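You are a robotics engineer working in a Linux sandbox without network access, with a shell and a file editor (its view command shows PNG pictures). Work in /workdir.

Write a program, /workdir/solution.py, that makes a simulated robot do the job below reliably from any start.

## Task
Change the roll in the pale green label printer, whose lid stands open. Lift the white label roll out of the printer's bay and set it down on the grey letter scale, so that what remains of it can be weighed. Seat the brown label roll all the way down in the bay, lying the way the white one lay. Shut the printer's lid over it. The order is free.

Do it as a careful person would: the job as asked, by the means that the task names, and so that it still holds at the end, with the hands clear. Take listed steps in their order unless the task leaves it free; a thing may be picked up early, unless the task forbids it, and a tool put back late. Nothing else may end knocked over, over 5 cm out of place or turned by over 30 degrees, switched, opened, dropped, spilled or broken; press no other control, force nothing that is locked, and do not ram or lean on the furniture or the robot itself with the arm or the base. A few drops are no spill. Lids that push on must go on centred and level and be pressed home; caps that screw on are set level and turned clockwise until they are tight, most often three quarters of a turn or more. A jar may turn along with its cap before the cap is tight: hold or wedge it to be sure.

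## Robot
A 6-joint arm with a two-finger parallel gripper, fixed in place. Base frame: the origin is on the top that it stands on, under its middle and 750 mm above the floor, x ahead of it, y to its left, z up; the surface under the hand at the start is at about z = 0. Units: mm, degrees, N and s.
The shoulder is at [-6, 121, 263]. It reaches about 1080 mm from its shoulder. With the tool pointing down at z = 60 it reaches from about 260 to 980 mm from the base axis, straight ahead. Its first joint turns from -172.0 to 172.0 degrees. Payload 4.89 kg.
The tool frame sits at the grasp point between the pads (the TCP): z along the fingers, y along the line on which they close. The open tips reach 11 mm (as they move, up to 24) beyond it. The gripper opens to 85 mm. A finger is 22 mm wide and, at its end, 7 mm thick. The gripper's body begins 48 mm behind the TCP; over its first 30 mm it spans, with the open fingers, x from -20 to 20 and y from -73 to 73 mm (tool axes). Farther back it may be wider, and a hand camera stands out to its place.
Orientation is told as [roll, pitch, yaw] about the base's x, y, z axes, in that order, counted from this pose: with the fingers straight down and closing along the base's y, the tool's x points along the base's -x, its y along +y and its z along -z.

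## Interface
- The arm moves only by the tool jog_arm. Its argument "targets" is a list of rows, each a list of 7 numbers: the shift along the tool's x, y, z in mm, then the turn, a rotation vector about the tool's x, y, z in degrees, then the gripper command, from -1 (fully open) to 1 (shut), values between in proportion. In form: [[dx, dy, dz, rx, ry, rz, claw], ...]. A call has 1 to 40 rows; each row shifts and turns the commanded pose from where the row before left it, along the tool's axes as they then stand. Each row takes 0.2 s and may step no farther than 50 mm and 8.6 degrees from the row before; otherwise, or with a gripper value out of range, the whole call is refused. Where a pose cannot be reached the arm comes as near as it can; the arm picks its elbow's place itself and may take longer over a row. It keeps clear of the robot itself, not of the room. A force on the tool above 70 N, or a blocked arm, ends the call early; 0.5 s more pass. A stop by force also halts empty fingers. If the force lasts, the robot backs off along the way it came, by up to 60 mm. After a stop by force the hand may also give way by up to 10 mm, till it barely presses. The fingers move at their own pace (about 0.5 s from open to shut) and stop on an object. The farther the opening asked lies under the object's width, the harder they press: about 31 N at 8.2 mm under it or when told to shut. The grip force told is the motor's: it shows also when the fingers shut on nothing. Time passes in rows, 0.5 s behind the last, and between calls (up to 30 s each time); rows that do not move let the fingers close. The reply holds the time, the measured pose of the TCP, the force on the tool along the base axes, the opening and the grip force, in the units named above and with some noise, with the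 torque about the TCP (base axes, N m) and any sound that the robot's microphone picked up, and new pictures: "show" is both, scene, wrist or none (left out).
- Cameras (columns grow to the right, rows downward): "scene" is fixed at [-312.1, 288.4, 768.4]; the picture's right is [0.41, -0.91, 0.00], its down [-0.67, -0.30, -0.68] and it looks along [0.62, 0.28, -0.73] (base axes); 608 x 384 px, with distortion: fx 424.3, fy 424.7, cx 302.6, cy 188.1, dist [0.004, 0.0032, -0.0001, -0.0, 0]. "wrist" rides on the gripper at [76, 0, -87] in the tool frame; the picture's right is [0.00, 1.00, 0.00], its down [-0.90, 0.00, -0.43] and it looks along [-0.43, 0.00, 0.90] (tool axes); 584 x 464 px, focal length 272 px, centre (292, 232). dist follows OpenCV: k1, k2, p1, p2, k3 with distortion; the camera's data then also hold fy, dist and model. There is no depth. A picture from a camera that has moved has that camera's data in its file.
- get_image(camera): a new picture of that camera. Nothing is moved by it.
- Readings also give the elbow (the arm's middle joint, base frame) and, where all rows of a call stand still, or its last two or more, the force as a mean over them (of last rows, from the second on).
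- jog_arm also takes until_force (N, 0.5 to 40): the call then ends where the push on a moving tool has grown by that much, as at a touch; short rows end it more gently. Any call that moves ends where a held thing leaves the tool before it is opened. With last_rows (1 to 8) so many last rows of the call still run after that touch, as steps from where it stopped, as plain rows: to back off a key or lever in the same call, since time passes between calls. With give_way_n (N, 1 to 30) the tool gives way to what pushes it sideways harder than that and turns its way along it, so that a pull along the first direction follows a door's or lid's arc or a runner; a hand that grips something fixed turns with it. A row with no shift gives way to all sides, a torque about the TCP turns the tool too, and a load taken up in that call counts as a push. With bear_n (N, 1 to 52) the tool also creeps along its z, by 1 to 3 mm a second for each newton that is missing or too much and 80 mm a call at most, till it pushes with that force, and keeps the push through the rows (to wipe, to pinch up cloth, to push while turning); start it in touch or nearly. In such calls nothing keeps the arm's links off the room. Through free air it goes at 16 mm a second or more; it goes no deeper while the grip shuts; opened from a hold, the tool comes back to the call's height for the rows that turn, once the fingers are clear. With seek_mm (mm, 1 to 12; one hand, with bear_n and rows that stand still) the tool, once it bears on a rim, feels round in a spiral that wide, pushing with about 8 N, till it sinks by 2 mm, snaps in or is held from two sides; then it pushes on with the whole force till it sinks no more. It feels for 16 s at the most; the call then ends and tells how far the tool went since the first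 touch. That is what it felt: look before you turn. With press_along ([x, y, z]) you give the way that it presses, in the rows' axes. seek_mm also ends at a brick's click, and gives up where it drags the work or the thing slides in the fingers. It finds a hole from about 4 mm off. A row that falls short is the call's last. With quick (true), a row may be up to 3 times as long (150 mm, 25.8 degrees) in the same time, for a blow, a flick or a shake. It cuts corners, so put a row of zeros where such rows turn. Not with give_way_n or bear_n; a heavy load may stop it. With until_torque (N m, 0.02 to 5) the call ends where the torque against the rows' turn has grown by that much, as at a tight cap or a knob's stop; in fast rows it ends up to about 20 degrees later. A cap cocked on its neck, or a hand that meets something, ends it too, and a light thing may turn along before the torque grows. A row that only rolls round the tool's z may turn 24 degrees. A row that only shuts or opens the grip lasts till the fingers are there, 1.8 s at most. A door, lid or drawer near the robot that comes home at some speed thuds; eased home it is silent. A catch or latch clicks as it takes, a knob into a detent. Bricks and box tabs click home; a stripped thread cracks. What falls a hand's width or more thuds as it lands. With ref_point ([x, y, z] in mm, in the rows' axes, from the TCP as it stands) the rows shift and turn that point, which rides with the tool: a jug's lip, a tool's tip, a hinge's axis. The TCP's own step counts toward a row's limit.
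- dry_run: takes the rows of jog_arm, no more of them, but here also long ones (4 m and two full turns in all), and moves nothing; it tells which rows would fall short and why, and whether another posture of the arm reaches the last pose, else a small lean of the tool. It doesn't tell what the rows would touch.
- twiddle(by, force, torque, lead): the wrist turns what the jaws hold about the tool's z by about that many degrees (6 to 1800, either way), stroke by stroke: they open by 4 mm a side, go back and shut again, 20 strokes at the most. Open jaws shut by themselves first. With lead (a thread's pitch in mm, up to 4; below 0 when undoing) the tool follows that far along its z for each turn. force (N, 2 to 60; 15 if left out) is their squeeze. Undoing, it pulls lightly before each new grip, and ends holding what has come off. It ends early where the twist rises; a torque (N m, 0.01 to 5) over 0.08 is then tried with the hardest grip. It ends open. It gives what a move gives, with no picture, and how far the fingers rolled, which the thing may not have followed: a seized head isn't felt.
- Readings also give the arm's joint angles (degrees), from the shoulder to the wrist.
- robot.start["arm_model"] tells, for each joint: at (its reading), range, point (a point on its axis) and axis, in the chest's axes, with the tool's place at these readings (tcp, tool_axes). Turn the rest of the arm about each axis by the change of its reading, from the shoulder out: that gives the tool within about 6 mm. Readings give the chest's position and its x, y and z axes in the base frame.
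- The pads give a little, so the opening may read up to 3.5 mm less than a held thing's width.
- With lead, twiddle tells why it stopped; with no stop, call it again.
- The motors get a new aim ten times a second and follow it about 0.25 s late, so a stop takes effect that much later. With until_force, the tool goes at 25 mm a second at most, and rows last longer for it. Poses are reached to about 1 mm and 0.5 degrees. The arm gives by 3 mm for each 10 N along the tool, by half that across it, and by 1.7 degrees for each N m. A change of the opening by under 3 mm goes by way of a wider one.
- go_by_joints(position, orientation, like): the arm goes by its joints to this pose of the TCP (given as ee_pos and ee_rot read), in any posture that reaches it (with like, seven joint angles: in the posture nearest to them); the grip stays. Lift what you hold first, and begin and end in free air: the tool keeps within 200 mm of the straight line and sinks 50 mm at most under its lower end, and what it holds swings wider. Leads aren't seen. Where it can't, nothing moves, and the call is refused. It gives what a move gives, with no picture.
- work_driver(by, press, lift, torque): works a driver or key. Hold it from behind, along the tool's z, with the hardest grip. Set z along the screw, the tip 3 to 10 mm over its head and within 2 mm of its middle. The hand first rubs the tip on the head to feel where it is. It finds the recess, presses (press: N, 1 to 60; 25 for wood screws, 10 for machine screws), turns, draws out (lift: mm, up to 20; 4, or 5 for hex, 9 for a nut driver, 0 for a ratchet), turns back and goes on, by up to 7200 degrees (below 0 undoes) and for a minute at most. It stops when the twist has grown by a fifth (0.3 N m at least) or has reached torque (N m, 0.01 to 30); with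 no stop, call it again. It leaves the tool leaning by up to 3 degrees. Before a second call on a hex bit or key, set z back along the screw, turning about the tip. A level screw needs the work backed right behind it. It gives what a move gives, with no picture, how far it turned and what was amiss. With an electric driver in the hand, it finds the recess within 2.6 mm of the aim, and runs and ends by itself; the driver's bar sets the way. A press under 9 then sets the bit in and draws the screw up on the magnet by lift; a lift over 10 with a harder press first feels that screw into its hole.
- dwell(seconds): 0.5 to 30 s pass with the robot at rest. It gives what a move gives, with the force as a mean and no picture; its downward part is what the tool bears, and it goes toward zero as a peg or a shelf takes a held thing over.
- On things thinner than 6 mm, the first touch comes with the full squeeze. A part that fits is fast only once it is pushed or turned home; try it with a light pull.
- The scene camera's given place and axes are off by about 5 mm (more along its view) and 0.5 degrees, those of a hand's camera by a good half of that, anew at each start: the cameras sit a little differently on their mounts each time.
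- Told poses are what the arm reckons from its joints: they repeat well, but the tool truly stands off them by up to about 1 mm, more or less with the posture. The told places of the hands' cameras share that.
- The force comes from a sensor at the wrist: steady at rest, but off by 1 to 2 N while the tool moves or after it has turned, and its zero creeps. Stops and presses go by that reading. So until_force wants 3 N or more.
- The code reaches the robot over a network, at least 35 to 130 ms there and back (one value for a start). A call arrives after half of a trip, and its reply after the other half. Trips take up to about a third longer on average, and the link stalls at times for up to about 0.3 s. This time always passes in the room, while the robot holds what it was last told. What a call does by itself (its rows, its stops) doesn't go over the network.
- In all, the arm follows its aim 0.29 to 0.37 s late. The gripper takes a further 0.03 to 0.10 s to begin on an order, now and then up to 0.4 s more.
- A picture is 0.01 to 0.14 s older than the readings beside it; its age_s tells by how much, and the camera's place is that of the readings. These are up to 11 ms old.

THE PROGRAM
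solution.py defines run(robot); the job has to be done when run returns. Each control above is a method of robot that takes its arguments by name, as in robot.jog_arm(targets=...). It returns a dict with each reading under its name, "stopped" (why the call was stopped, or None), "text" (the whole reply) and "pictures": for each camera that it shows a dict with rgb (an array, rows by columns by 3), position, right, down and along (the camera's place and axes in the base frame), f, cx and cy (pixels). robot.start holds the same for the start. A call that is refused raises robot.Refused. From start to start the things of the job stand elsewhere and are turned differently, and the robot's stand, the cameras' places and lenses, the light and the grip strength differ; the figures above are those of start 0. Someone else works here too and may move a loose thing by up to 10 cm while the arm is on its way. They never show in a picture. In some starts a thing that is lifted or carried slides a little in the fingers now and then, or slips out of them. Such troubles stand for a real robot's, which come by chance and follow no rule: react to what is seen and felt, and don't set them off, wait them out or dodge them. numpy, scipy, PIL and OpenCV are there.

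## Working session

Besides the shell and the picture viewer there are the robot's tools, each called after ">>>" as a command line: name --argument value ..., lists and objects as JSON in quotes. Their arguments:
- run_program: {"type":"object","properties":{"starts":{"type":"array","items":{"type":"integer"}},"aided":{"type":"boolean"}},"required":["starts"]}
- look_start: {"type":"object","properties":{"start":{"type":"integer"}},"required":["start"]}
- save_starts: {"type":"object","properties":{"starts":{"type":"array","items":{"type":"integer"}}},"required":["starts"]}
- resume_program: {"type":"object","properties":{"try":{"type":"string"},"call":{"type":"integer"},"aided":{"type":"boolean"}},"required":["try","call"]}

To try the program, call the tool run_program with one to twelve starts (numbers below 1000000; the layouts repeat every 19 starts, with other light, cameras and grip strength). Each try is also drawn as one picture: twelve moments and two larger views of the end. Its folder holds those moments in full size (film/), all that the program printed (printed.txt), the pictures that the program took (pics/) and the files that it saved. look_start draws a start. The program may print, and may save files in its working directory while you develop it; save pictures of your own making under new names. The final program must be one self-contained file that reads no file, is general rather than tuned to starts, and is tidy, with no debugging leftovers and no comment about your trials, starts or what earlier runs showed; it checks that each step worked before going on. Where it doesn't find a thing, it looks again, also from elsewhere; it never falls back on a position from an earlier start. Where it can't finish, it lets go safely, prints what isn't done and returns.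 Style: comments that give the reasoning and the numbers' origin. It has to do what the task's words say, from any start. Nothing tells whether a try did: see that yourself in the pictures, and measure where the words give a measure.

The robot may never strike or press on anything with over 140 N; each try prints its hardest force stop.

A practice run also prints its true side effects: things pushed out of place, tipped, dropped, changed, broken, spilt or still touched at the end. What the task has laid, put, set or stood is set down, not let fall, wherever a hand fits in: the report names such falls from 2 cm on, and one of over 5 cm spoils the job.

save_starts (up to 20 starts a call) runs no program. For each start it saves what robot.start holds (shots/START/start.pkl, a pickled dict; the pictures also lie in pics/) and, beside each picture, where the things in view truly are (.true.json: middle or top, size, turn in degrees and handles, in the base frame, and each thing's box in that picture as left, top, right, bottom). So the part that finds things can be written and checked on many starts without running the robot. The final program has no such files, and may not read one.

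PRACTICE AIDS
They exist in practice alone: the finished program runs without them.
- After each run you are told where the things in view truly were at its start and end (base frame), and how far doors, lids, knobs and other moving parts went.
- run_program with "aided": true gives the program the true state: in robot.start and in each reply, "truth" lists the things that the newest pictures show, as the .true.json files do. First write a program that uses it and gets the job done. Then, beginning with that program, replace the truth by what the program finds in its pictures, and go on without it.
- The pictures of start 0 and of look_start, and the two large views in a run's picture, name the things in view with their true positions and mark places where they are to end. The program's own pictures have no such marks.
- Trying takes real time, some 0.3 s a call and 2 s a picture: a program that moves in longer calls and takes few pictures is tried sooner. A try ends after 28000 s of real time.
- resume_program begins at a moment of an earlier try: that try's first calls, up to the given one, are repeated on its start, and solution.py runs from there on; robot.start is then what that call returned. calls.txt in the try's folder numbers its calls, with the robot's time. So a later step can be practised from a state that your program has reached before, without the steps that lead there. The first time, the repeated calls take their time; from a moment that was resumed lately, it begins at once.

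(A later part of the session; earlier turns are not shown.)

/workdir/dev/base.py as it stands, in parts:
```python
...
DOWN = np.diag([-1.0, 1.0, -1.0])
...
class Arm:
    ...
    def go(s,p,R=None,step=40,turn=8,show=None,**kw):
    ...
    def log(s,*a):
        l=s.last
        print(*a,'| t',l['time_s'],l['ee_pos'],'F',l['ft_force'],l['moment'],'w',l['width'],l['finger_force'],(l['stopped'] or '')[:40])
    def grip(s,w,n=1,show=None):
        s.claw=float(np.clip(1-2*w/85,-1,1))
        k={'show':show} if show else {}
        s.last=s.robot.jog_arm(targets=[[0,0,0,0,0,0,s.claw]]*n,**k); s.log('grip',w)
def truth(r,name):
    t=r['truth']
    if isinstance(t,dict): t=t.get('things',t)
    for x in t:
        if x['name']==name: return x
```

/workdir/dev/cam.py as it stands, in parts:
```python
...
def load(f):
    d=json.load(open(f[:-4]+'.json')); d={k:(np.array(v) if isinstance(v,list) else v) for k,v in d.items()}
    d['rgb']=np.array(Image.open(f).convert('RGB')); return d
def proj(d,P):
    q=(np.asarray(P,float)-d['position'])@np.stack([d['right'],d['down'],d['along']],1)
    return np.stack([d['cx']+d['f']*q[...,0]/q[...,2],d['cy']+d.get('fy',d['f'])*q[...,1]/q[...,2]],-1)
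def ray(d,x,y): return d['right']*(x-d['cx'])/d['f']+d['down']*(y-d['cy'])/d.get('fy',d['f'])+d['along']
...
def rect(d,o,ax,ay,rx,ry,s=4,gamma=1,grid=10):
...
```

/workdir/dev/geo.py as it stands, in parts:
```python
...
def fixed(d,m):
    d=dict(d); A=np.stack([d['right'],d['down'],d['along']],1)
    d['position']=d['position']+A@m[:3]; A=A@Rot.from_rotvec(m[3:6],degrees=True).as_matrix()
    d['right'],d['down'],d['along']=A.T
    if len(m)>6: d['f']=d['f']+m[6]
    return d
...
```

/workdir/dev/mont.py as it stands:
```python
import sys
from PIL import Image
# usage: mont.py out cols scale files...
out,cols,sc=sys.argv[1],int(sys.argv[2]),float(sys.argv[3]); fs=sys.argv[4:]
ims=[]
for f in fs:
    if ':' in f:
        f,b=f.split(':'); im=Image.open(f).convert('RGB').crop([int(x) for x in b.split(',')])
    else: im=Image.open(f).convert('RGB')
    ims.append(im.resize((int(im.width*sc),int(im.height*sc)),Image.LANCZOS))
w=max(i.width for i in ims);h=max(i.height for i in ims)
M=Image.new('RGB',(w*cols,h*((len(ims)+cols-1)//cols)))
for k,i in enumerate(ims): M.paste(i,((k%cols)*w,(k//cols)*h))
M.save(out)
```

>>> resume_program --try "003_start0" --call 31 --aided true

```text
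start 0: the program ran to its end; ended at 141 s after 47 calls; force stops 0; side effects: label roll is still touched; picture: runs/004_start0/film.png
truly, at the start (base frame, mm): white label roll middle [69.0, 650.0, 34.0], turned -90.0 degrees; letter scale pan top [383.0, 880.0, 18.0], turned -90.0 degrees; kraft label roll middle [12.0, 422.0, 24.0], turned -108.0 degrees; roll bay top [69.0, 650.0, 8.0], turned -90.0 degrees; label printer lid middle [127.0, 650.0, 117.0], turned to 105.0 degrees (shut 0.0, open 105.0); acrylic organiser middle [555.0, 446.0, 75.0], turned -90.0 degrees; highlighter cap middle [409.0, 293.0, 6.0], turned -90.0 degrees; empty wrapper middle [462.0, 422.0, 1.0], its own corners [[436.0, 467.0, 0.0], [459.0, 370.0, 1.0], [488.0, 377.0, 1.0], [465.0, 474.0, 1.0]], 100% lying open; highlighter cap middle [393.0, 294.0, 6.0], turned -90.0 degrees; metal feather bookmark middle [346.0, 276.0, 16.0], turned -90.0 degrees; lined lace paper middle [521.0, 296.0, 1.0], its own corners [[440.0, 340.0, 1.0], [431.0, 273.0, 1.0], [603.0, 251.0, 1.0], [611.0, 319.0, 1.0]], 100% lying open; star stencil middle [659.0, 236.0, 91.0], turned -90.0 degrees; pencil case flap middle [607.0, 277.0, 38.0], turned to -0.0 degrees (shut 0.0, open 110.0); striped lace paper middle [522.0, 290.0, 0.0], its own corners [[427.0, 355.0, 0.0], [436.0, 212.0, 0.0], [618.0, 224.0, 0.0], [609.0, 367.0, 0.0]], 100% lying open; stylus pen middle [425.0, 244.0, 6.0], turned -90.0 degrees; highlighter middle [409.0, 239.0, 6.0], turned -90.0 degrees
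truly, at the end (base frame, mm): white label roll middle [69.0, 656.0, 65.0], turned -90.0 degrees; kraft label roll middle [12.0, 422.0, 24.0], turned -108.0 degrees; roll bay top [69.0, 650.0, 8.0], turned -90.0 degrees; label printer lid middle [127.0, 650.0, 117.0], turned to 105.0 degrees (shut 0.0, open 105.0); label printer middle [16.0, 650.0, 35.0], turned -90.0 degrees; printer power key middle [-12.0, 675.0, 70.0], slid to -0.0 (shut 0.0, open 2.0); print key middle [-12.0, 625.0, 70.0], slid to -0.0 (shut 0.0, open 2.0); label printer cord middle [173.0, 648.0, 34.0]; label printer plug middle [240.0, 620.0, 22.0], turned -90.0 degrees; rubber stamp middle [200.0, 840.0, 39.0], turned -90.0 degrees; tape dispenser middle [310.0, 515.0, 36.0], turned -4.0 degrees; ink pad middle [400.0, 616.0, 8.0], turned -90.0 degrees; stapler middle [205.0, 990.0, 16.0], turned -84.0 degrees; stapler arm middle [205.0, 989.0, 41.0], turned to -0.0 degrees (shut 0.0, open 9.0); letter scale middle [365.0, 880.0, 9.0], turned -90.0 degrees; bird bookmark middle [252.0, 284.0, 15.0], turned -90.0 degrees
truly, parts that move: label printer lid turns from 0 (shut) to 105 (open) degrees: 105 at the start, 105 to 105 on the way, 105 at the end; pencil case flap turns from 0 (shut) to 110 (open) degrees: -0 at the start, -0 to -0 on the way, -0 at the end; printer power key slides from 0 (shut) to 2 (open) mm: -0 at the start, -0 to -0 on the way, -0 at the end; print key slides from 0 (shut) to 2 (open) mm: -0 at the start, -0 to -0 on the way, -0 at the end; stapler arm turns from 0 (shut) to 9 (open) degrees: -0 at the start, -0 to -0 on the way, -0 at the end; letter scale tare button slides from 0 (shut) to 2 (open) mm: -0 at the start, -0 to -0 on the way, -0 at the end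; top pedestal drawer slides from 0 (shut) to 455 (open) mm: 0 at the start, 0 to 0 on the way, 0 at the end
] [-0.01, -0.03, 0.0] w 52.0 30.7 
    ([77.0, 650.0, 46.0], -90.0, 0)
go [-0.2 -0.4 -0.2] 0.36 | t 102.6 [75.4, 650.1, 98.3] F [-0.6, -0.4, -0.6] [0.06, -0.1, 0.0] w 52.0 31.7 
go [-0.2  0.7  0.2] 0.32 | t 103.5 [66.3, 650.7, 86.4] F [0.1, 0.6, -1.0] [-0.07, 0.0, 0.0] w 52.0 31.2 
go [-0.3  0.3  8.2] 0.32 | t 109.2 [66.2, 650.3, 64.4] F [0.0, -0.5, 0.8] [0.05, 0.0, 0.0] w 52.0 30.8 stopped in row 26: the force on the tool
still | t 110.2 [66.2, 650.3, 64.4] F [-0.1, -0.3, 0.7] [0.04, -0.02, 0.0] w 52.0 30.6 
    ([68.0, 650.0, 34.0], -90.0, 0)
go [ 0.2  0.  -0.1] 0.36 | t 111.9 [66.4, 650.3, 86.3] F [-0.9, -0.1, -0.2] [0.01, -0.14, 0.01] w 52.0 30.4 
go [ 0.7 -0.3 -0.2] 0.41 | t 112.7 [65.2, 649.7, 86.0] F [-1.0, -0.2, 0.1] [0.01, -0.12, -0.01] w 52.0 30.3 
go [ 0.7 -0.1 18.4] 0.42 | t 116.2 [65.2, 649.9, 74.6] F [1.4, 0.3, -0.2] [-0.02, 0.0, 0.05] w 52.0 30.5 stopped in row 14: the force on the tool
still | t 117.2 [65.2, 649.9, 74.7] F [1.5, -0.4, -0.4] [0.04, 0.0, 0.06] w 52.0 30.7 
    ([66.0, 650.0, 44.0], -90.0, 0)
go [-0.6 -0.2 -0.2] 0.36 | t 118.9 [64.6, 649.7, 96.5] F [0.5, 0.3, -1.8] [-0.04, 0.05, 0.02] w 52.0 31.1 
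go [-0.3  0.4  0.9] 0.22 | t 119.7 [61.2, 650.4, 87.1] F [0.4, 0.1, -0.8] [-0.01, 0.06, 0.03] w 52.0 30.7 
go [ 0.1  0.5 20.2] 0.0 | t 123.0 [61.6, 650.5, 76.4] F [-0.1, 0.3, -0.2] [-0.05, 0.0, -0.02] w 52.0 30.6 stopped in row 14: the force on the tool
still | t 124.0 [61.6, 650.5, 76.4] F [-0.1, -0.4, -0.5] [0.01, 0.0, -0.03] w 52.0 31.0 
    ([63.0, 650.0, 46.0], -90.0, 0)
go [-0.2 -0.3  0.2] 0.1 | t 126.3 [61.4, 650.2, 116.6] F [-0.6, -0.1, -1.2] [0.01, -0.08, -0.01] w 52.0 31.2 
go [ 0.2  0.5 -0.3] 0.1 | t 127.1 [68.7, 653.5, 103.9] F [-0.2, -0.6, -0.7] [0.04, -0.03, 0.0] w 52.0 30.8 
go [0.  0.2 8.3] 0.0 | t 133.5 [68.5, 653.2, 64.5] F [-0.5, 0.3, 0.8] [-0.04, -0.08, -0.02] w 52.0 31.5 stopped in row 29: the force on the tool
still | t 134.6 [68.4, 653.2, 64.5] F [-0.5, 0.3, 0.8] [-0.04, -0.07, -0.01] w 52.0 30.5 
    ([69.0, 653.0, 34.0], -90.0, 0)
go [ 0.7 -0.1 -0.2] 0.1 | t 136.8 [69.1, 653.1, 104.3] F [-0.5, 0.2, -1.8] [-0.01, -0.08, -0.04] w 52.0 30.7 
go [-0.7 -0.3 -0.3] 0.1 | t 137.7 [67.8, 655.7, 103.9] F [-0.7, -0.2, -1.0] [0.06, -0.09, -0.01] w 52.0 30.7 
go [-0.7 -0.1 39.5] 0.1 | t 139.9 [67.8, 655.9, 95.7] F [0.1, -0.6, 0.8] [0.03, 0.04, 0.02] w 52.0 31.1 stopped in row 9: the force on the tool 
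still | t 141.0 [67.8, 655.9, 95.7] F [0.5, -0.3, 1.0] [0.0, 0.09, 0.02] w 52.0 30.3 
    ([69.0, 656.0, 65.0], -90.0, 0)
```

```bash
cd /workdir; head -27 runs/004_start0/printed.txt | cut -c1-150;  f=($(ls runs/004_start0/pics/*wrist.png)); echo ${#f[@]}; python3 dev/mont.py /tmp/v.png 2 1 ${f[-11]} ${f[-10]}
```

```text
grip 61 | t 58.2 [67.8, 650.6, 79.8] F [-0.7, 0.3, -0.2] [-0.02, -0.09, 0.01] w 61.2 0.0 
go [-0.6 -0.3  0.1] 0.2 | t 59.4 [67.9, 649.7, 74.1] F [0.0, -0.6, -0.3] [0.09, 0.01, 0.0] w 61.2 0.0 
go [0.1 0.3 0.1] 0.1 | t 60.7 [68.6, 650.3, 70.1] F [-0.9, -0.4, 0.1] [0.06, -0.13, 0.03] w 61.2 0.0 
go [0.2 0.1 0. ] 0.1 | t 61.9 [68.7, 650.1, 66.0] F [-0.5, 0.0, -0.3] [0.01, -0.08, 0.0] w 61.2 0.0 
go [ 0.2 -0.1 -0.5] 0.36 | t 63.0 [68.7, 649.9, 62.5] F [-0.4, 0.2, -0.3] [-0.01, -0.06, 0.02] w 61.2 0.1 
go [ 0.2  0.4 15. ] 0.22 | t 64.9 [68.7, 650.4, 60.0] F [0.0, -0.7, 1.2] [0.04, 0.0, -0.02] w 61.2 0.0 stopped in row 7: the force on the tool 
still | t 65.9 [69.2, 649.4, 60.2] F [-0.1, -0.5, 0.0] [0.07, 0.0, -0.03] w 61.2 0.0 
    ([69.0, 650.0, 34.0], -90.0, 0)
go [-0.7  0.   0.2] 0.22 | t 66.8 [67.8, 650.0, 64.4] F [-0.7, -0.6, -0.1] [0.07, -0.08, -0.02] w 61.2 0.2 
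grip 40 | t 68.0 [67.8, 650.0, 64.4] F [0.3, 0.1, 0.0] [-0.03, 0.06, -0.03] w 52.0 30.4 
still | t 69.1 [67.8, 649.9, 64.4] F [0.0, 0.4, 0.0] [-0.06, 0.02, -0.04] w 52.0 30.9 
    ([69.0, 650.0, 34.0], -90.0, 0)
go [ 0.1 -0.1  0.1] 0.42 | t 71.5 [68.6, 649.9, 150.1] F [-0.2, -0.4, -0.3] [0.07, -0.03, -0.03] w 52.0 30.3 
still | t 72.6 [68.6, 650.1, 149.8] F [-0.1, -0.7, -0.9] [0.09, -0.03, -0.02] w 52.0 30.7 
    ([69.0, 650.0, 119.0], -90.0, 0)
go [ 0.1  0.6 -0.6] 0.2 | t 73.7 [68.6, 650.6, 88.6] F [0.2, -0.2, -0.7] [0.02, 0.02, -0.01] w 52.0 31.0 
go [0.2 0.7 8.1] 0.2 | t 79.6 [68.7, 650.7, 64.3] F [-0.3, 0.0, 0.4] [0.03, -0.03, 0.01] w 52.0 31.1 stopped in row 27: the force on the tool
still | t 80.7 [68.7, 650.7, 64.3] F [-0.1, -0.2, 0.4] [0.04, -0.01, 0.01] w 52.0 31.0 
    ([70.0, 650.0, 34.0], -90.0, 0)
go [ 0.1 -0.9  0. ] 0.28 | t 82.3 [68.8, 649.8, 86.3] F [0.2, -0.2, -0.2] [0.02, 0.06, -0.01] w 52.0 30.8 
go [0.3 0.8 0.2] 0.4 | t 83.2 [70.8, 650.8, 86.4] F [0.5, -0.1, -1.0] [-0.01, 0.08, 0.0] w 52.0 30.7 
go [-0.3  0.8 18.8] 0.4 | t 86.5 [70.2, 650.8, 75.0] F [-0.8, 0.0, 0.6] [0.04, 0.06, -0.04] w 52.0 30.6 stopped in row 14: the force on the tool
still | t 87.5 [70.3, 650.8, 75.0] F [-0.8, -0.2, 0.7] [0.03, 0.03, -0.04] w 52.0 31.2 
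    ([71.0, 651.0, 45.0], -90.0, 0)
go [ 0.3 -0.3  0.5] 0.28 | t 89.2 [70.6, 650.5, 97.5] F [-0.3, -0.8, 0.0] [0.13, -0.05, 0.0] w 52.0 31.3 
go [ 0.6  0.4 -0.2] 0.3 | t 90.0 [73.1, 650.4, 86.0] F [-1.1, -0.2, 0.2] [0.05, -0.15, 0.01] w 52.0 30.6 
go [ 0.2  0.1 20.2] 0.3 | t 93.2 [72.7, 650.1, 76.4] F [0.8, -0.5, 0.4] [0.04, 0.12, 0.02] w 52.0 30.5 stopped in row 13: the force on the tool
13
```

View /tmp/v.png

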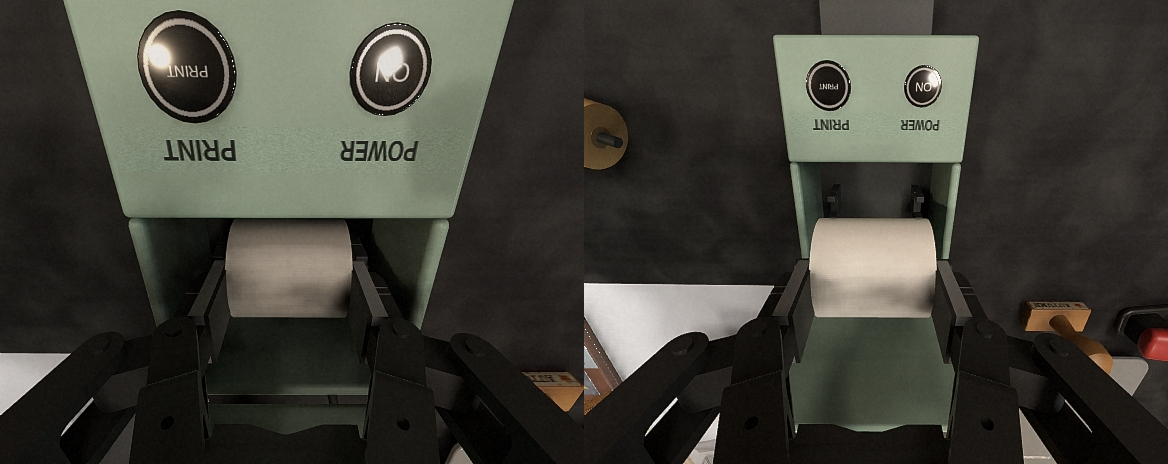

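```bash
cd /workdir; cat > dev/e4.py <<'E'
import sys,io
def run(robot):
    a=Arm(robot)
    v=np.array([0,1.,0]); u=np.cross(v,Z)
    c=np.array([68.5,650,0])
    F=np.stack([u,v,Z],1)
    R=F@DOWN
    P=lambda *x: c+F@np.array(x,float)
    def extra():
        ks=[k for k in a.last if k not in robot.start and k not in('mean force',)]
        if ks: print('   EXTRA',{k:a.last[k] for k in ks})
    def tr(name):
        a.last=robot.jog_arm(targets=[[0,0,0,0,0,0,a.claw]]*2,show='both'); a.log('still'); extra(); t=truth(a.last,name); print('   ',t and t.get('now'))
    for wd,du,dv in ((66,0,0),(61,0,4),(61,0,-4),(61,0,6),(61,0,-6),(61,-20,5),(61,24,0),(61,-24,0)):
        a.go(P(0,0,100),R); a.grip(wd,3); a.go(P(du,dv,92),R)
        a.go(P(du,dv,45),R,step=2,until_force=5); print('   ^',wd,du,dv); a.go(a.p+[0,0,20],R)
    a.go(P(0,0,230),R); a.go(P(105,0,230),R); a.go(P(105,0,161),R)
    for ang in (105,95,80,65,50,40,30,20,12,6):
        t=np.radians(ang); 
        a.go(P(46.5-70*np.cos(t)+2.5*np.sin(t)+11+(4 if ang>90 else 0),0,73+70*np.sin(t)+2.5*np.cos(t)+18),R,step=5); extra(); print(ang); tr('label printer lid')
    for f in (3,6,10):
        a.go(a.p-[0,0,15],R,step=1,until_force=f); extra(); tr('label printer lid')
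    a.go(P(0,0,200),R); tr('label printer lid')
E
cat dev/base.py dev/e4.py > solution.py
```

```text
(no output)
```

>>> resume_program --try "003_start0" --call 31 --aided true

```text
start 0: the program ran to its end; ended at 148 s after 71 calls; force stops 0; side effects: none; picture: runs/005_start0/film.png
truly, at the start (base frame, mm): white label roll middle [69.0, 650.0, 34.0], turned -90.0 degrees; letter scale pan top [383.0, 880.0, 18.0], turned -90.0 degrees; kraft label roll middle [12.0, 422.0, 24.0], turned -108.0 degrees; roll bay top [69.0, 650.0, 8.0], turned -90.0 degrees; label printer lid middle [127.0, 650.0, 117.0], turned to 105.0 degrees (shut 0.0, open 105.0); acrylic organiser middle [555.0, 446.0, 75.0], turned -90.0 degrees; highlighter cap middle [409.0, 293.0, 6.0], turned -90.0 degrees; empty wrapper middle [462.0, 422.0, 1.0], its own corners [[436.0, 467.0, 0.0], [459.0, 370.0, 1.0], [488.0, 377.0, 1.0], [465.0, 474.0, 1.0]], 100% lying open; highlighter cap middle [393.0, 294.0, 6.0], turned -90.0 degrees; metal feather bookmark middle [346.0, 276.0, 16.0], turned -90.0 degrees; lined lace paper middle [521.0, 296.0, 1.0], its own corners [[440.0, 340.0, 1.0], [431.0, 273.0, 1.0], [603.0, 251.0, 1.0], [611.0, 319.0, 1.0]], 100% lying open; star stencil middle [659.0, 236.0, 91.0], turned -90.0 degrees; pencil case flap middle [607.0, 277.0, 38.0], turned to -0.0 degrees (shut 0.0, open 110.0); striped lace paper middle [522.0, 290.0, 0.0], its own corners [[427.0, 355.0, 0.0], [436.0, 212.0, 0.0], [618.0, 224.0, 0.0], [609.0, 367.0, 0.0]], 100% lying open; stylus pen middle [425.0, 244.0, 6.0], turned -90.0 degrees; highlighter middle [409.0, 239.0, 6.0], turned -90.0 degrees
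truly, at the end (base frame, mm): kraft label roll middle [12.0, 422.0, 24.0], turned -108.0 degrees; label printer lid middle [70.0, 650.0, 73.0], turned to -0.0 degrees (shut 0.0, open 105.0); print key middle [-11.0, 625.0, 70.0], slid to -0.0 (shut 0.0, open 2.0); printer power key middle [-11.0, 675.0, 70.0], slid to -0.0 (shut 0.0, open 2.0); label printer middle [17.0, 650.0, 35.0], turned -90.0 degrees; label printer cord middle [173.0, 647.0, 34.0]; label printer plug middle [240.0, 620.0, 22.0], turned -90.0 degrees; rubber stamp middle [200.0, 840.0, 39.0], turned -90.0 degrees; tape dispenser middle [310.0, 515.0, 36.0], turned -4.0 degrees; ink pad middle [400.0, 616.0, 8.0], turned -90.0 degrees; ink pad middle [400.0, 732.0, 8.0], turned -90.0 degrees; stapler arm middle [205.0, 989.0, 41.0], turned to -0.0 degrees (shut 0.0, open 9.0); stapler middle [205.0, 990.0, 16.0], turned -84.0 degrees; letter scale middle [365.0, 880.0, 9.0], turned -90.0 degrees; bird bookmark middle [252.0, 284.0, 15.0], turned -90.0 degrees
truly, parts that move: label printer lid turns from 0 (shut) to 105 (open) degrees: 105 at the start, -0 to 105 on the way, -0 at the end; pencil case flap turns from 0 (shut) to 110 (open) degrees: -0 at the start, -0 to -0 on the way, -0 at the end; printer power key slides from 0 (shut) to 2 (open) mm: -0 at the start, -0 to -0 on the way, -0 at the end; print key slides from 0 (shut) to 2 (open) mm: -0 at the start, -0 to -0 on the way, -0 at the end; letter scale tare button slides from 0 (shut) to 2 (open) mm: -0 at the start, -0 to -0 on the way, -0 at the end; stapler arm turns from 0 (shut) to 9 (open) degrees: -0 at the start, -0 to -0 on the way, -0 at the end
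0.11, 0.0] w 61.2 0.0 
    48.6
go [0.4 0.2 0.1] 0.28 | t 126.6 [74.4, 650.2, 138.0] F [-0.4, 0.3, -0.1] [-0.05, -0.03, 0.02] w 61.2 0.0 
40
still | t 127.6 [74.4, 650.3, 138.1] F [0.1, 0.2, 0.0] [-0.04, 0.04, 0.01] w 61.2 0.1 
    39.4
go [-0.5 -0.5  0.3] 0.2 | t 128.9 [66.1, 649.5, 128.5] F [0.8, 0.3, 0.3] [-0.05, 0.13, -0.02] w 61.2 0.1 
30
still | t 129.9 [66.3, 649.5, 128.6] F [1.0, 0.2, 0.5] [-0.05, 0.14, -0.01] w 61.2 0.0 
    29.4
go [-0.2 -0.1 -0.6] 0.2 | t 131.2 [60.9, 649.9, 116.7] F [0.6, 0.3, 0.3] [-0.05, 0.11, 0.02] w 61.2 0.0 
20
still | t 132.2 [60.9, 650.0, 117.0] F [0.7, 0.3, -0.2] [-0.06, 0.12, 0.02] w 61.2 0.1 
    18.8
go [ 0.7  0.  -0.6] 0.28 | t 133.3 [58.7, 650.0, 107.4] F [0.4, 0.5, 0.4] [-0.07, 0.07, 0.0] w 61.2 0.0 
12
still | t 134.3 [58.7, 650.0, 107.4] F [0.4, 0.6, 0.4] [-0.1, 0.07, 0.0] w 61.2 0.1 
    11.0
go [-0.2  0.2  0.2] 0.5 | t 135.4 [56.4, 650.2, 101.0] F [0.1, 0.3, -0.1] [-0.04, 0.03, 0.0] w 61.2 0.0 
6
still | t 136.5 [56.5, 650.1, 101.1] F [0.2, 0.4, -0.1] [-0.08, 0.04, 0.01] w 61.2 0.1 
    5.7
go [-0.2  0.1  8. ] 0.14 | t 139.2 [56.3, 650.2, 94.1] F [0.4, -0.2, 0.3] [-0.03, 0.07, -0.01] w 61.2 0.0 stopped in row 11: the force on the tool
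   EXTRA {'heard': 'thud', 'stopped in row 11': "the force on the tool changed by as much as was asked; the commanded pose now lies on the row's line, as far along as the tool got"}
still | t 140.2 [56.4, 650.2, 94.1] F [0.8, -0.8, 0.3] [0.05, 0.11, 0.01] w 61.2 0.7 
    -0.0
go [ 0.   0.1 15. ] 0.0 | t 141.7 [56.4, 650.3, 94.1] F [-0.6, 0.2, 1.1] [-0.08, -0.09, 0.01] w 61.2 0.3 stopped in row 4: the force on the tool 
   EXTRA {'stopped in row 4': "the force on the tool changed by as much as was asked; the commanded pose now lies on the row's line, as far along as the tool got"}
still | t 142.7 [56.4, 650.3, 94.1] F [-1.0, 0.3, 0.8] [-0.12, -0.14, -0.02] w 61.2 0.1 
    -0.0
go [-0.1  0.3 14.9] 0.0 | t 144.6 [56.3, 650.6, 94.0] F [-0.4, 0.1, 1.1] [-0.06, -0.01, 0.02] w 61.2 0.5 stopped in row 6: the force on the tool 
   EXTRA {'stopped in row 6': "the force on the tool changed by as much as was asked; the commanded pose now lies on the row's line, as far along as the tool got"}
still | t 145.6 [56.3, 650.6, 94.0] F [-0.4, -0.1, 0.8] [-0.02, -0.01, 0.01] w 61.2 0.0 
    -0.0
go [ 0.  -0.5 -0.7] 0.14 | t 146.9 [68.5, 649.5, 199.3] F [-0.1, -0.4, -0.2] [0.07, 0.01, -0.01] w 61.2 0.1 
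still | t 147.9 [68.5, 649.5, 199.3] F [0.5, -0.1, -0.3] [0.03, 0.08, -0.01] w 61.2 0.0 
    -0.0
```

```bash
cd /workdir; grep -B1 '\^' runs/005_start0/printed.txt | cut -c1-150; grep -A3 -E '^(105|95|80|65|50|40|30)$' runs/005_start0/printed.txt | grep -v -e '^go' -e '^still' | tr '\n' ' '; f=($(ls runs/005_start0/pics/*wrist.png)); g=($(ls runs/005_start0/pics/*scene.png)); python3 dev/mont.py /tmp/v.png 2 1 ${f[-10]} ${f[-1]} ${g[-10]} ${g[-1]}
```

```text
go [ 0.4  0.2 31.4] 0.41 | t 62.8 [68.9, 650.2, 76.4] F [0.0, 0.2, -1.3] [-0.01, -0.02, -0.01] w 65.5 0.1 stopped in row 10: the force on the tool
   ^ 66 0 0
--
go [-0.1 -0.2 36.9] 0.36 | t 68.8 [68.4, 653.8, 81.9] F [-0.4, -0.6, 0.6] [0.11, 0.01, 0.01] w 61.2 0.4 stopped in row 8: the force on the tool 
   ^ 61 0 4
--
go [-0.1 -0.1 36.9] 0.14 | t 74.8 [68.4, 645.9, 81.9] F [-0.4, 1.0, 1.6] [-0.11, -0.05, 0.0] w 61.2 0.1 stopped in row 8: the force on the tool 
   ^ 61 0 -4
--
go [ 0.   0.1 37. ] 0.36 | t 80.8 [68.5, 656.1, 82.0] F [0.4, -0.3, 0.7] [-0.02, 0.06, 0.0] w 61.2 0.0 stopped in row 8: the force on the tool 
   ^ 61 0 6
--
go [-0.5  0.  37.3] 0.32 | t 86.6 [68.0, 644.0, 82.3] F [-0.3, -0.5, 0.4] [0.02, 0.0, -0.02] w 61.2 0.2 stopped in row 8: the force on the tool 
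   ^ 61 0 -6
--
go [-0.3 -0.3 37.1] 0.41 | t 92.8 [48.2, 654.7, 82.1] F [0.4, -0.5, 0.5] [0.01, 0.04, 0.02] w 61.2 0.1 stopped in row 8: the force on the tool 
   ^ 61 -20 5
--
go [ 1.   0.1 37.9] 0.51 | t 98.6 [93.5, 650.1, 82.9] F [-0.5, 0.0, 0.7] [-0.03, -0.04, -0.03] w 61.2 0.1 stopped in row 8: the force on the tool 
   ^ 61 24 0
--
go [-0.2  0.1  4.7] 0.1 | t 107.7 [44.3, 650.1, 49.7] F [-0.3, 0.5, 0.4] [-0.1, -0.03, -0.01] w 61.2 0.1 stopped in row 24: the force on the tool
   ^ 61 -24 0
105     103.7 95     95.7 80     79.3 65     64.7 50     48.6 40     39.4 30     29.4 
```

View /tmp/v.png

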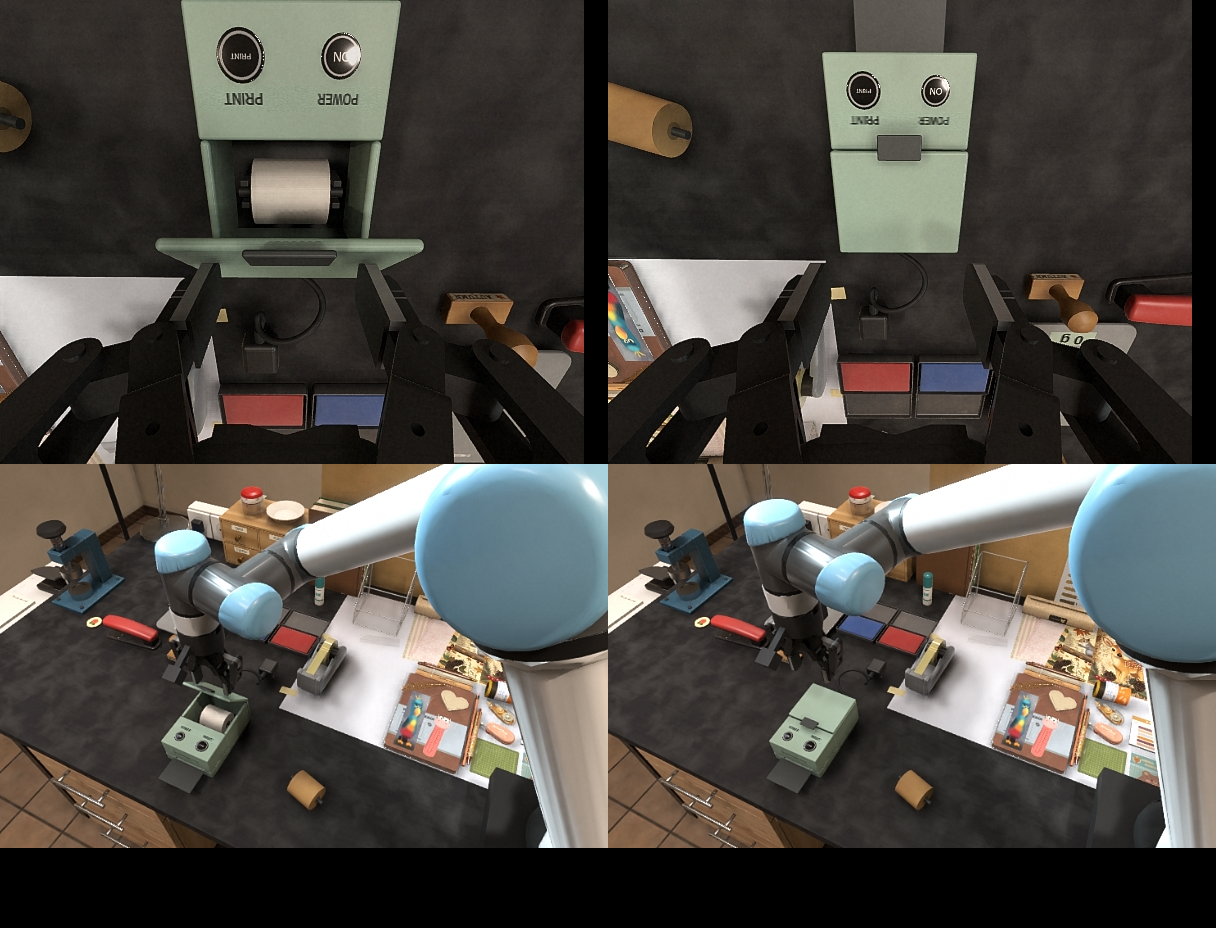

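>>> save_starts --starts '[20,21,22,23,24,25,26,27,28,29,30,31,32,33,34,35,36,37,38,39]'

```text
shots/20: start.pkl, pics/000_scene.true.json, pics/000_wrist.true.json
shots/21: start.pkl, pics/000_scene.true.json, pics/000_wrist.true.json
shots/22: start.pkl, pics/000_scene.true.json, pics/000_wrist.true.json
shots/23: start.pkl, pics/000_scene.true.json, pics/000_wrist.true.json
shots/24: start.pkl, pics/000_scene.true.json, pics/000_wrist.true.json
shots/25: start.pkl, pics/000_scene.true.json, pics/000_wrist.true.json
shots/26: start.pkl, pics/000_scene.true.json, pics/000_wrist.true.json
shots/27: start.pkl, pics/000_scene.true.json, pics/000_wrist.true.json
shots/28: start.pkl, pics/000_scene.true.json, pics/000_wrist.true.json
shots/29: start.pkl, pics/000_scene.true.json, pics/000_wrist.true.json
shots/30: start.pkl, pics/000_scene.true.json, pics/000_wrist.true.json
shots/31: start.pkl, pics/000_scene.true.json, pics/000_wrist.true.json
shots/32: start.pkl, pics/000_scene.true.json, pics/000_wrist.true.json
shots/33: start.pkl, pics/000_scene.true.json, pics/000_wrist.true.json
shots/34: start.pkl, pics/000_scene.true.json, pics/000_wrist.true.json
shots/35: start.pkl, pics/000_scene.true.json, pics/000_wrist.true.json
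shots/36: start.pkl, pics/000_scene.true.json, pics/000_wrist.true.json
shots/37: start.pkl, pics/000_scene.true.json, pics/000_wrist.true.json
shots/38: start.pkl, pics/000_scene.true.json, pics/000_wrist.true.json
shots/39: start.pkl, pics/000_scene.true.json, pics/000_wrist.true.json
```

>>> save_starts --starts '[40,41,42,43,44,45,46,47,48,49,50,51,52,53,54,55,56,57,58,59]'

```text
shots/40: start.pkl, pics/000_scene.true.json, pics/000_wrist.true.json
shots/41: start.pkl, pics/000_scene.true.json, pics/000_wrist.true.json
shots/42: start.pkl, pics/000_scene.true.json, pics/000_wrist.true.json
shots/43: start.pkl, pics/000_scene.true.json, pics/000_wrist.true.json
shots/44: start.pkl, pics/000_scene.true.json, pics/000_wrist.true.json
shots/45: start.pkl, pics/000_scene.true.json, pics/000_wrist.true.json
shots/46: start.pkl, pics/000_scene.true.json, pics/000_wrist.true.json
shots/47: start.pkl, pics/000_scene.true.json, pics/000_wrist.true.json
shots/48: start.pkl, pics/000_scene.true.json, pics/000_wrist.true.json
shots/49: start.pkl, pics/000_scene.true.json, pics/000_wrist.true.json
shots/50: start.pkl, pics/000_scene.true.json, pics/000_wrist.true.json
shots/51: start.pkl, pics/000_scene.true.json, pics/000_wrist.true.json
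shots/52: start.pkl, pics/000_scene.true.json, pics/000_wrist.true.json
shots/53: start.pkl, pics/000_scene.true.json, pics/000_wrist.true.json
shots/54: start.pkl, pics/000_scene.true.json, pics/000_wrist.true.json
shots/55: start.pkl, pics/000_scene.true.json, pics/000_wrist.true.json
shots/56: start.pkl, pics/000_scene.true.json, pics/000_wrist.true.json
shots/57: start.pkl, pics/000_scene.true.json, pics/000_wrist.true.json
shots/58: start.pkl, pics/000_scene.true.json, pics/000_wrist.true.json
shots/59: start.pkl, pics/000_scene.true.json, pics/000_wrist.true.json
```

```bash
cd /workdir; cat > /tmp/a.py <<'E'
import sys,pickle; sys.path.insert(0,'dev')
from cam import *
np.set_printoptions(precision=2,suppress=True,linewidth=200)
def T(s): return {x['name']:x for x in json.load(open(f'shots/{s}/pics/000_scene.true.json'))['things']}
def S(s): return pickle.load(open(f'shots/{s}/start.pkl','rb'))['pictures']['scene']
rows={}
for s in range(60):
    d=S(s);t=T(s); lid=t['label printer lid']; v=np.array(lid['axis']); u=np.cross(v,[0,0,1]); c=np.array(lid['pivot'])-46.5*u; c[2]=0
    im=cv2.blur(d['rgb'].astype(np.float32),(3,3))
    def col(P):
        q=proj(d,P).astype(int); return im[min(q[1],383),q[0]]
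    desk=np.mean([col(c+v*k+u*30) for k in(130,150,170,190)],0)
    for n,P in dict(desk=c+v*150,deck=c-48*u+[0,0,70],lid=lid['centre'],brown=np.array(t['kraft label roll']['centre'])+[0,0,12],white=c+[0,0,56],scale=t['letter scale pan']['top'],stamp=c+131*u+190*v+[0,0,65]).items():
        k=col(P); rows.setdefault(n,[]).append([k.mean(),(k[1]-(k[0]+k[2])/2)/k.mean(),(k[0]-k[2])/k.mean()])
        k=k/desk; rows.setdefault(n+'_wb',[]).append([k.mean(),(k[1]-(k[0]+k[2])/2)/k.mean(),(k[0]-k[2])/k.mean()])
for n,r in rows.items(): print(n.ljust(9),*np.percentile(r,[0,10,50,90,100],axis=0).T)
A=[];b=[]
for s,px,o in((11,(485,370),(68.5,600,0)),(13,(555,63),(68.5,650,0))):
    d=S(s); r=ray(d,*px); r/=np.linalg.norm(r); M=np.eye(3)-np.outer(r,r); A.append(M); b.append(M@(d['position']-o))
print('lamp',np.linalg.lstsq(np.vstack(A),np.hstack(b),rcond=None)[0])
import glob
for f in glob.glob('shots/*/pics/*.true.json'):
    for x in json.load(open(f))['things']:
        if x['name'] in('letter scale','rubber stamp'): rows[x['name']]=x
print(rows.get('letter scale'),rows.get('rubber stamp'))
d=load('runs/003_start0/pics/030_wrist.png'); sys.path.insert(0,'dev'); from geo import fixed
a=rect(fixed(d,np.load('/tmp/m.npy')),[365,880,18],[1,0,0],[0,-1,0],(-120,120),(-100,100),2.5,grid=20)
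b=rect(S(19),[365,880,18],[1,0,0],[0,-1,0],(-120,120),(-100,100),2.5,grid=20)
Image.fromarray(np.hstack([a,b])).save('/tmp/v.png')
E
python3 /tmp/a.py
```

```text
desk      [ 21.48  41.34  54.93  73.91 100.04] [-0.04 -0.02  0.01  0.03  0.08] [-0.19 -0.12  0.03  0.17  0.33]
desk_wb   [0.92 0.99 1.07 1.14 1.28] [-0.02 -0.    0.01  0.02  0.08] [-0.04 -0.01  0.01  0.03  0.04]
deck      [ 41.59 106.73 172.94 215.42 252.67] [0.01 0.09 0.12 0.15 0.25] [-0.24 -0.14 -0.04  0.11  0.29]
deck_wb   [0.73 2.45 3.31 4.07 4.73] [-0.    0.1   0.12  0.15  0.25] [-0.19 -0.13 -0.05 -0.    0.15]
lid       [ 37.89  65.32 110.5  138.01 183.78] [0.08 0.12 0.15 0.17 0.18] [-0.12 -0.06  0.05  0.15  0.44]
lid_wb    [0.56 1.13 2.26 2.8  3.09] [0.08 0.12 0.15 0.16 0.18] [-0.12 -0.08  0.    0.12  0.29]
brown     [ 66.26 112.76 154.57 203.46 234.33] [-0.02  0.01  0.05  0.08  0.12] [0.25 0.43 0.6  0.75 0.93]
brown_wb  [1.84 2.08 2.97 4.17 4.96] [-0.02  0.02  0.05  0.08  0.12] [0.16 0.41 0.59 0.68 0.77]
white     [103.48 171.25 233.11 253.86 254.89] [-0.02  0.    0.02  0.03  0.13] [-0.07 -0.03  0.03  0.16  0.31]
white_wb  [1.68 3.36 4.48 5.55 6.48] [-0.04 -0.    0.02  0.04  0.13] [-0.11 -0.05  0.02  0.1   0.2 ]
scale     [ 62.   119.39 158.52 194.48 246.52] [-0.03  0.    0.02  0.04  0.06] [-0.21 -0.15 -0.    0.11  0.25]
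scale_wb  [2.2  2.6  2.93 3.69 4.96] [-0.01  0.01  0.02  0.03  0.05] [-0.4  -0.09 -0.03  0.02  0.11]
stamp     [ 35.81  60.49 141.33 174.94 216.67] [-0.05 -0.02  0.01  0.05  0.09] [0.05 0.44 0.6  0.79 1.22]
stamp_wb  [0.61 1.48 2.73 3.49 4.1 ] [-0.08 -0.    0.02  0.04  0.07] [0.19 0.43 0.55 0.76 1.07]
lamp [386.4  568.93 388.25]
None {'name': 'rubber stamp', 'centre': [700.0, 417.0, 39.0], 'size': [62.0, 30.0, 78.0], 'yaw': -135.0, 'tilt': 0, 'foot_top_z': [0.0, 78.0], 'box': [290, 272, 309, 315]}
```

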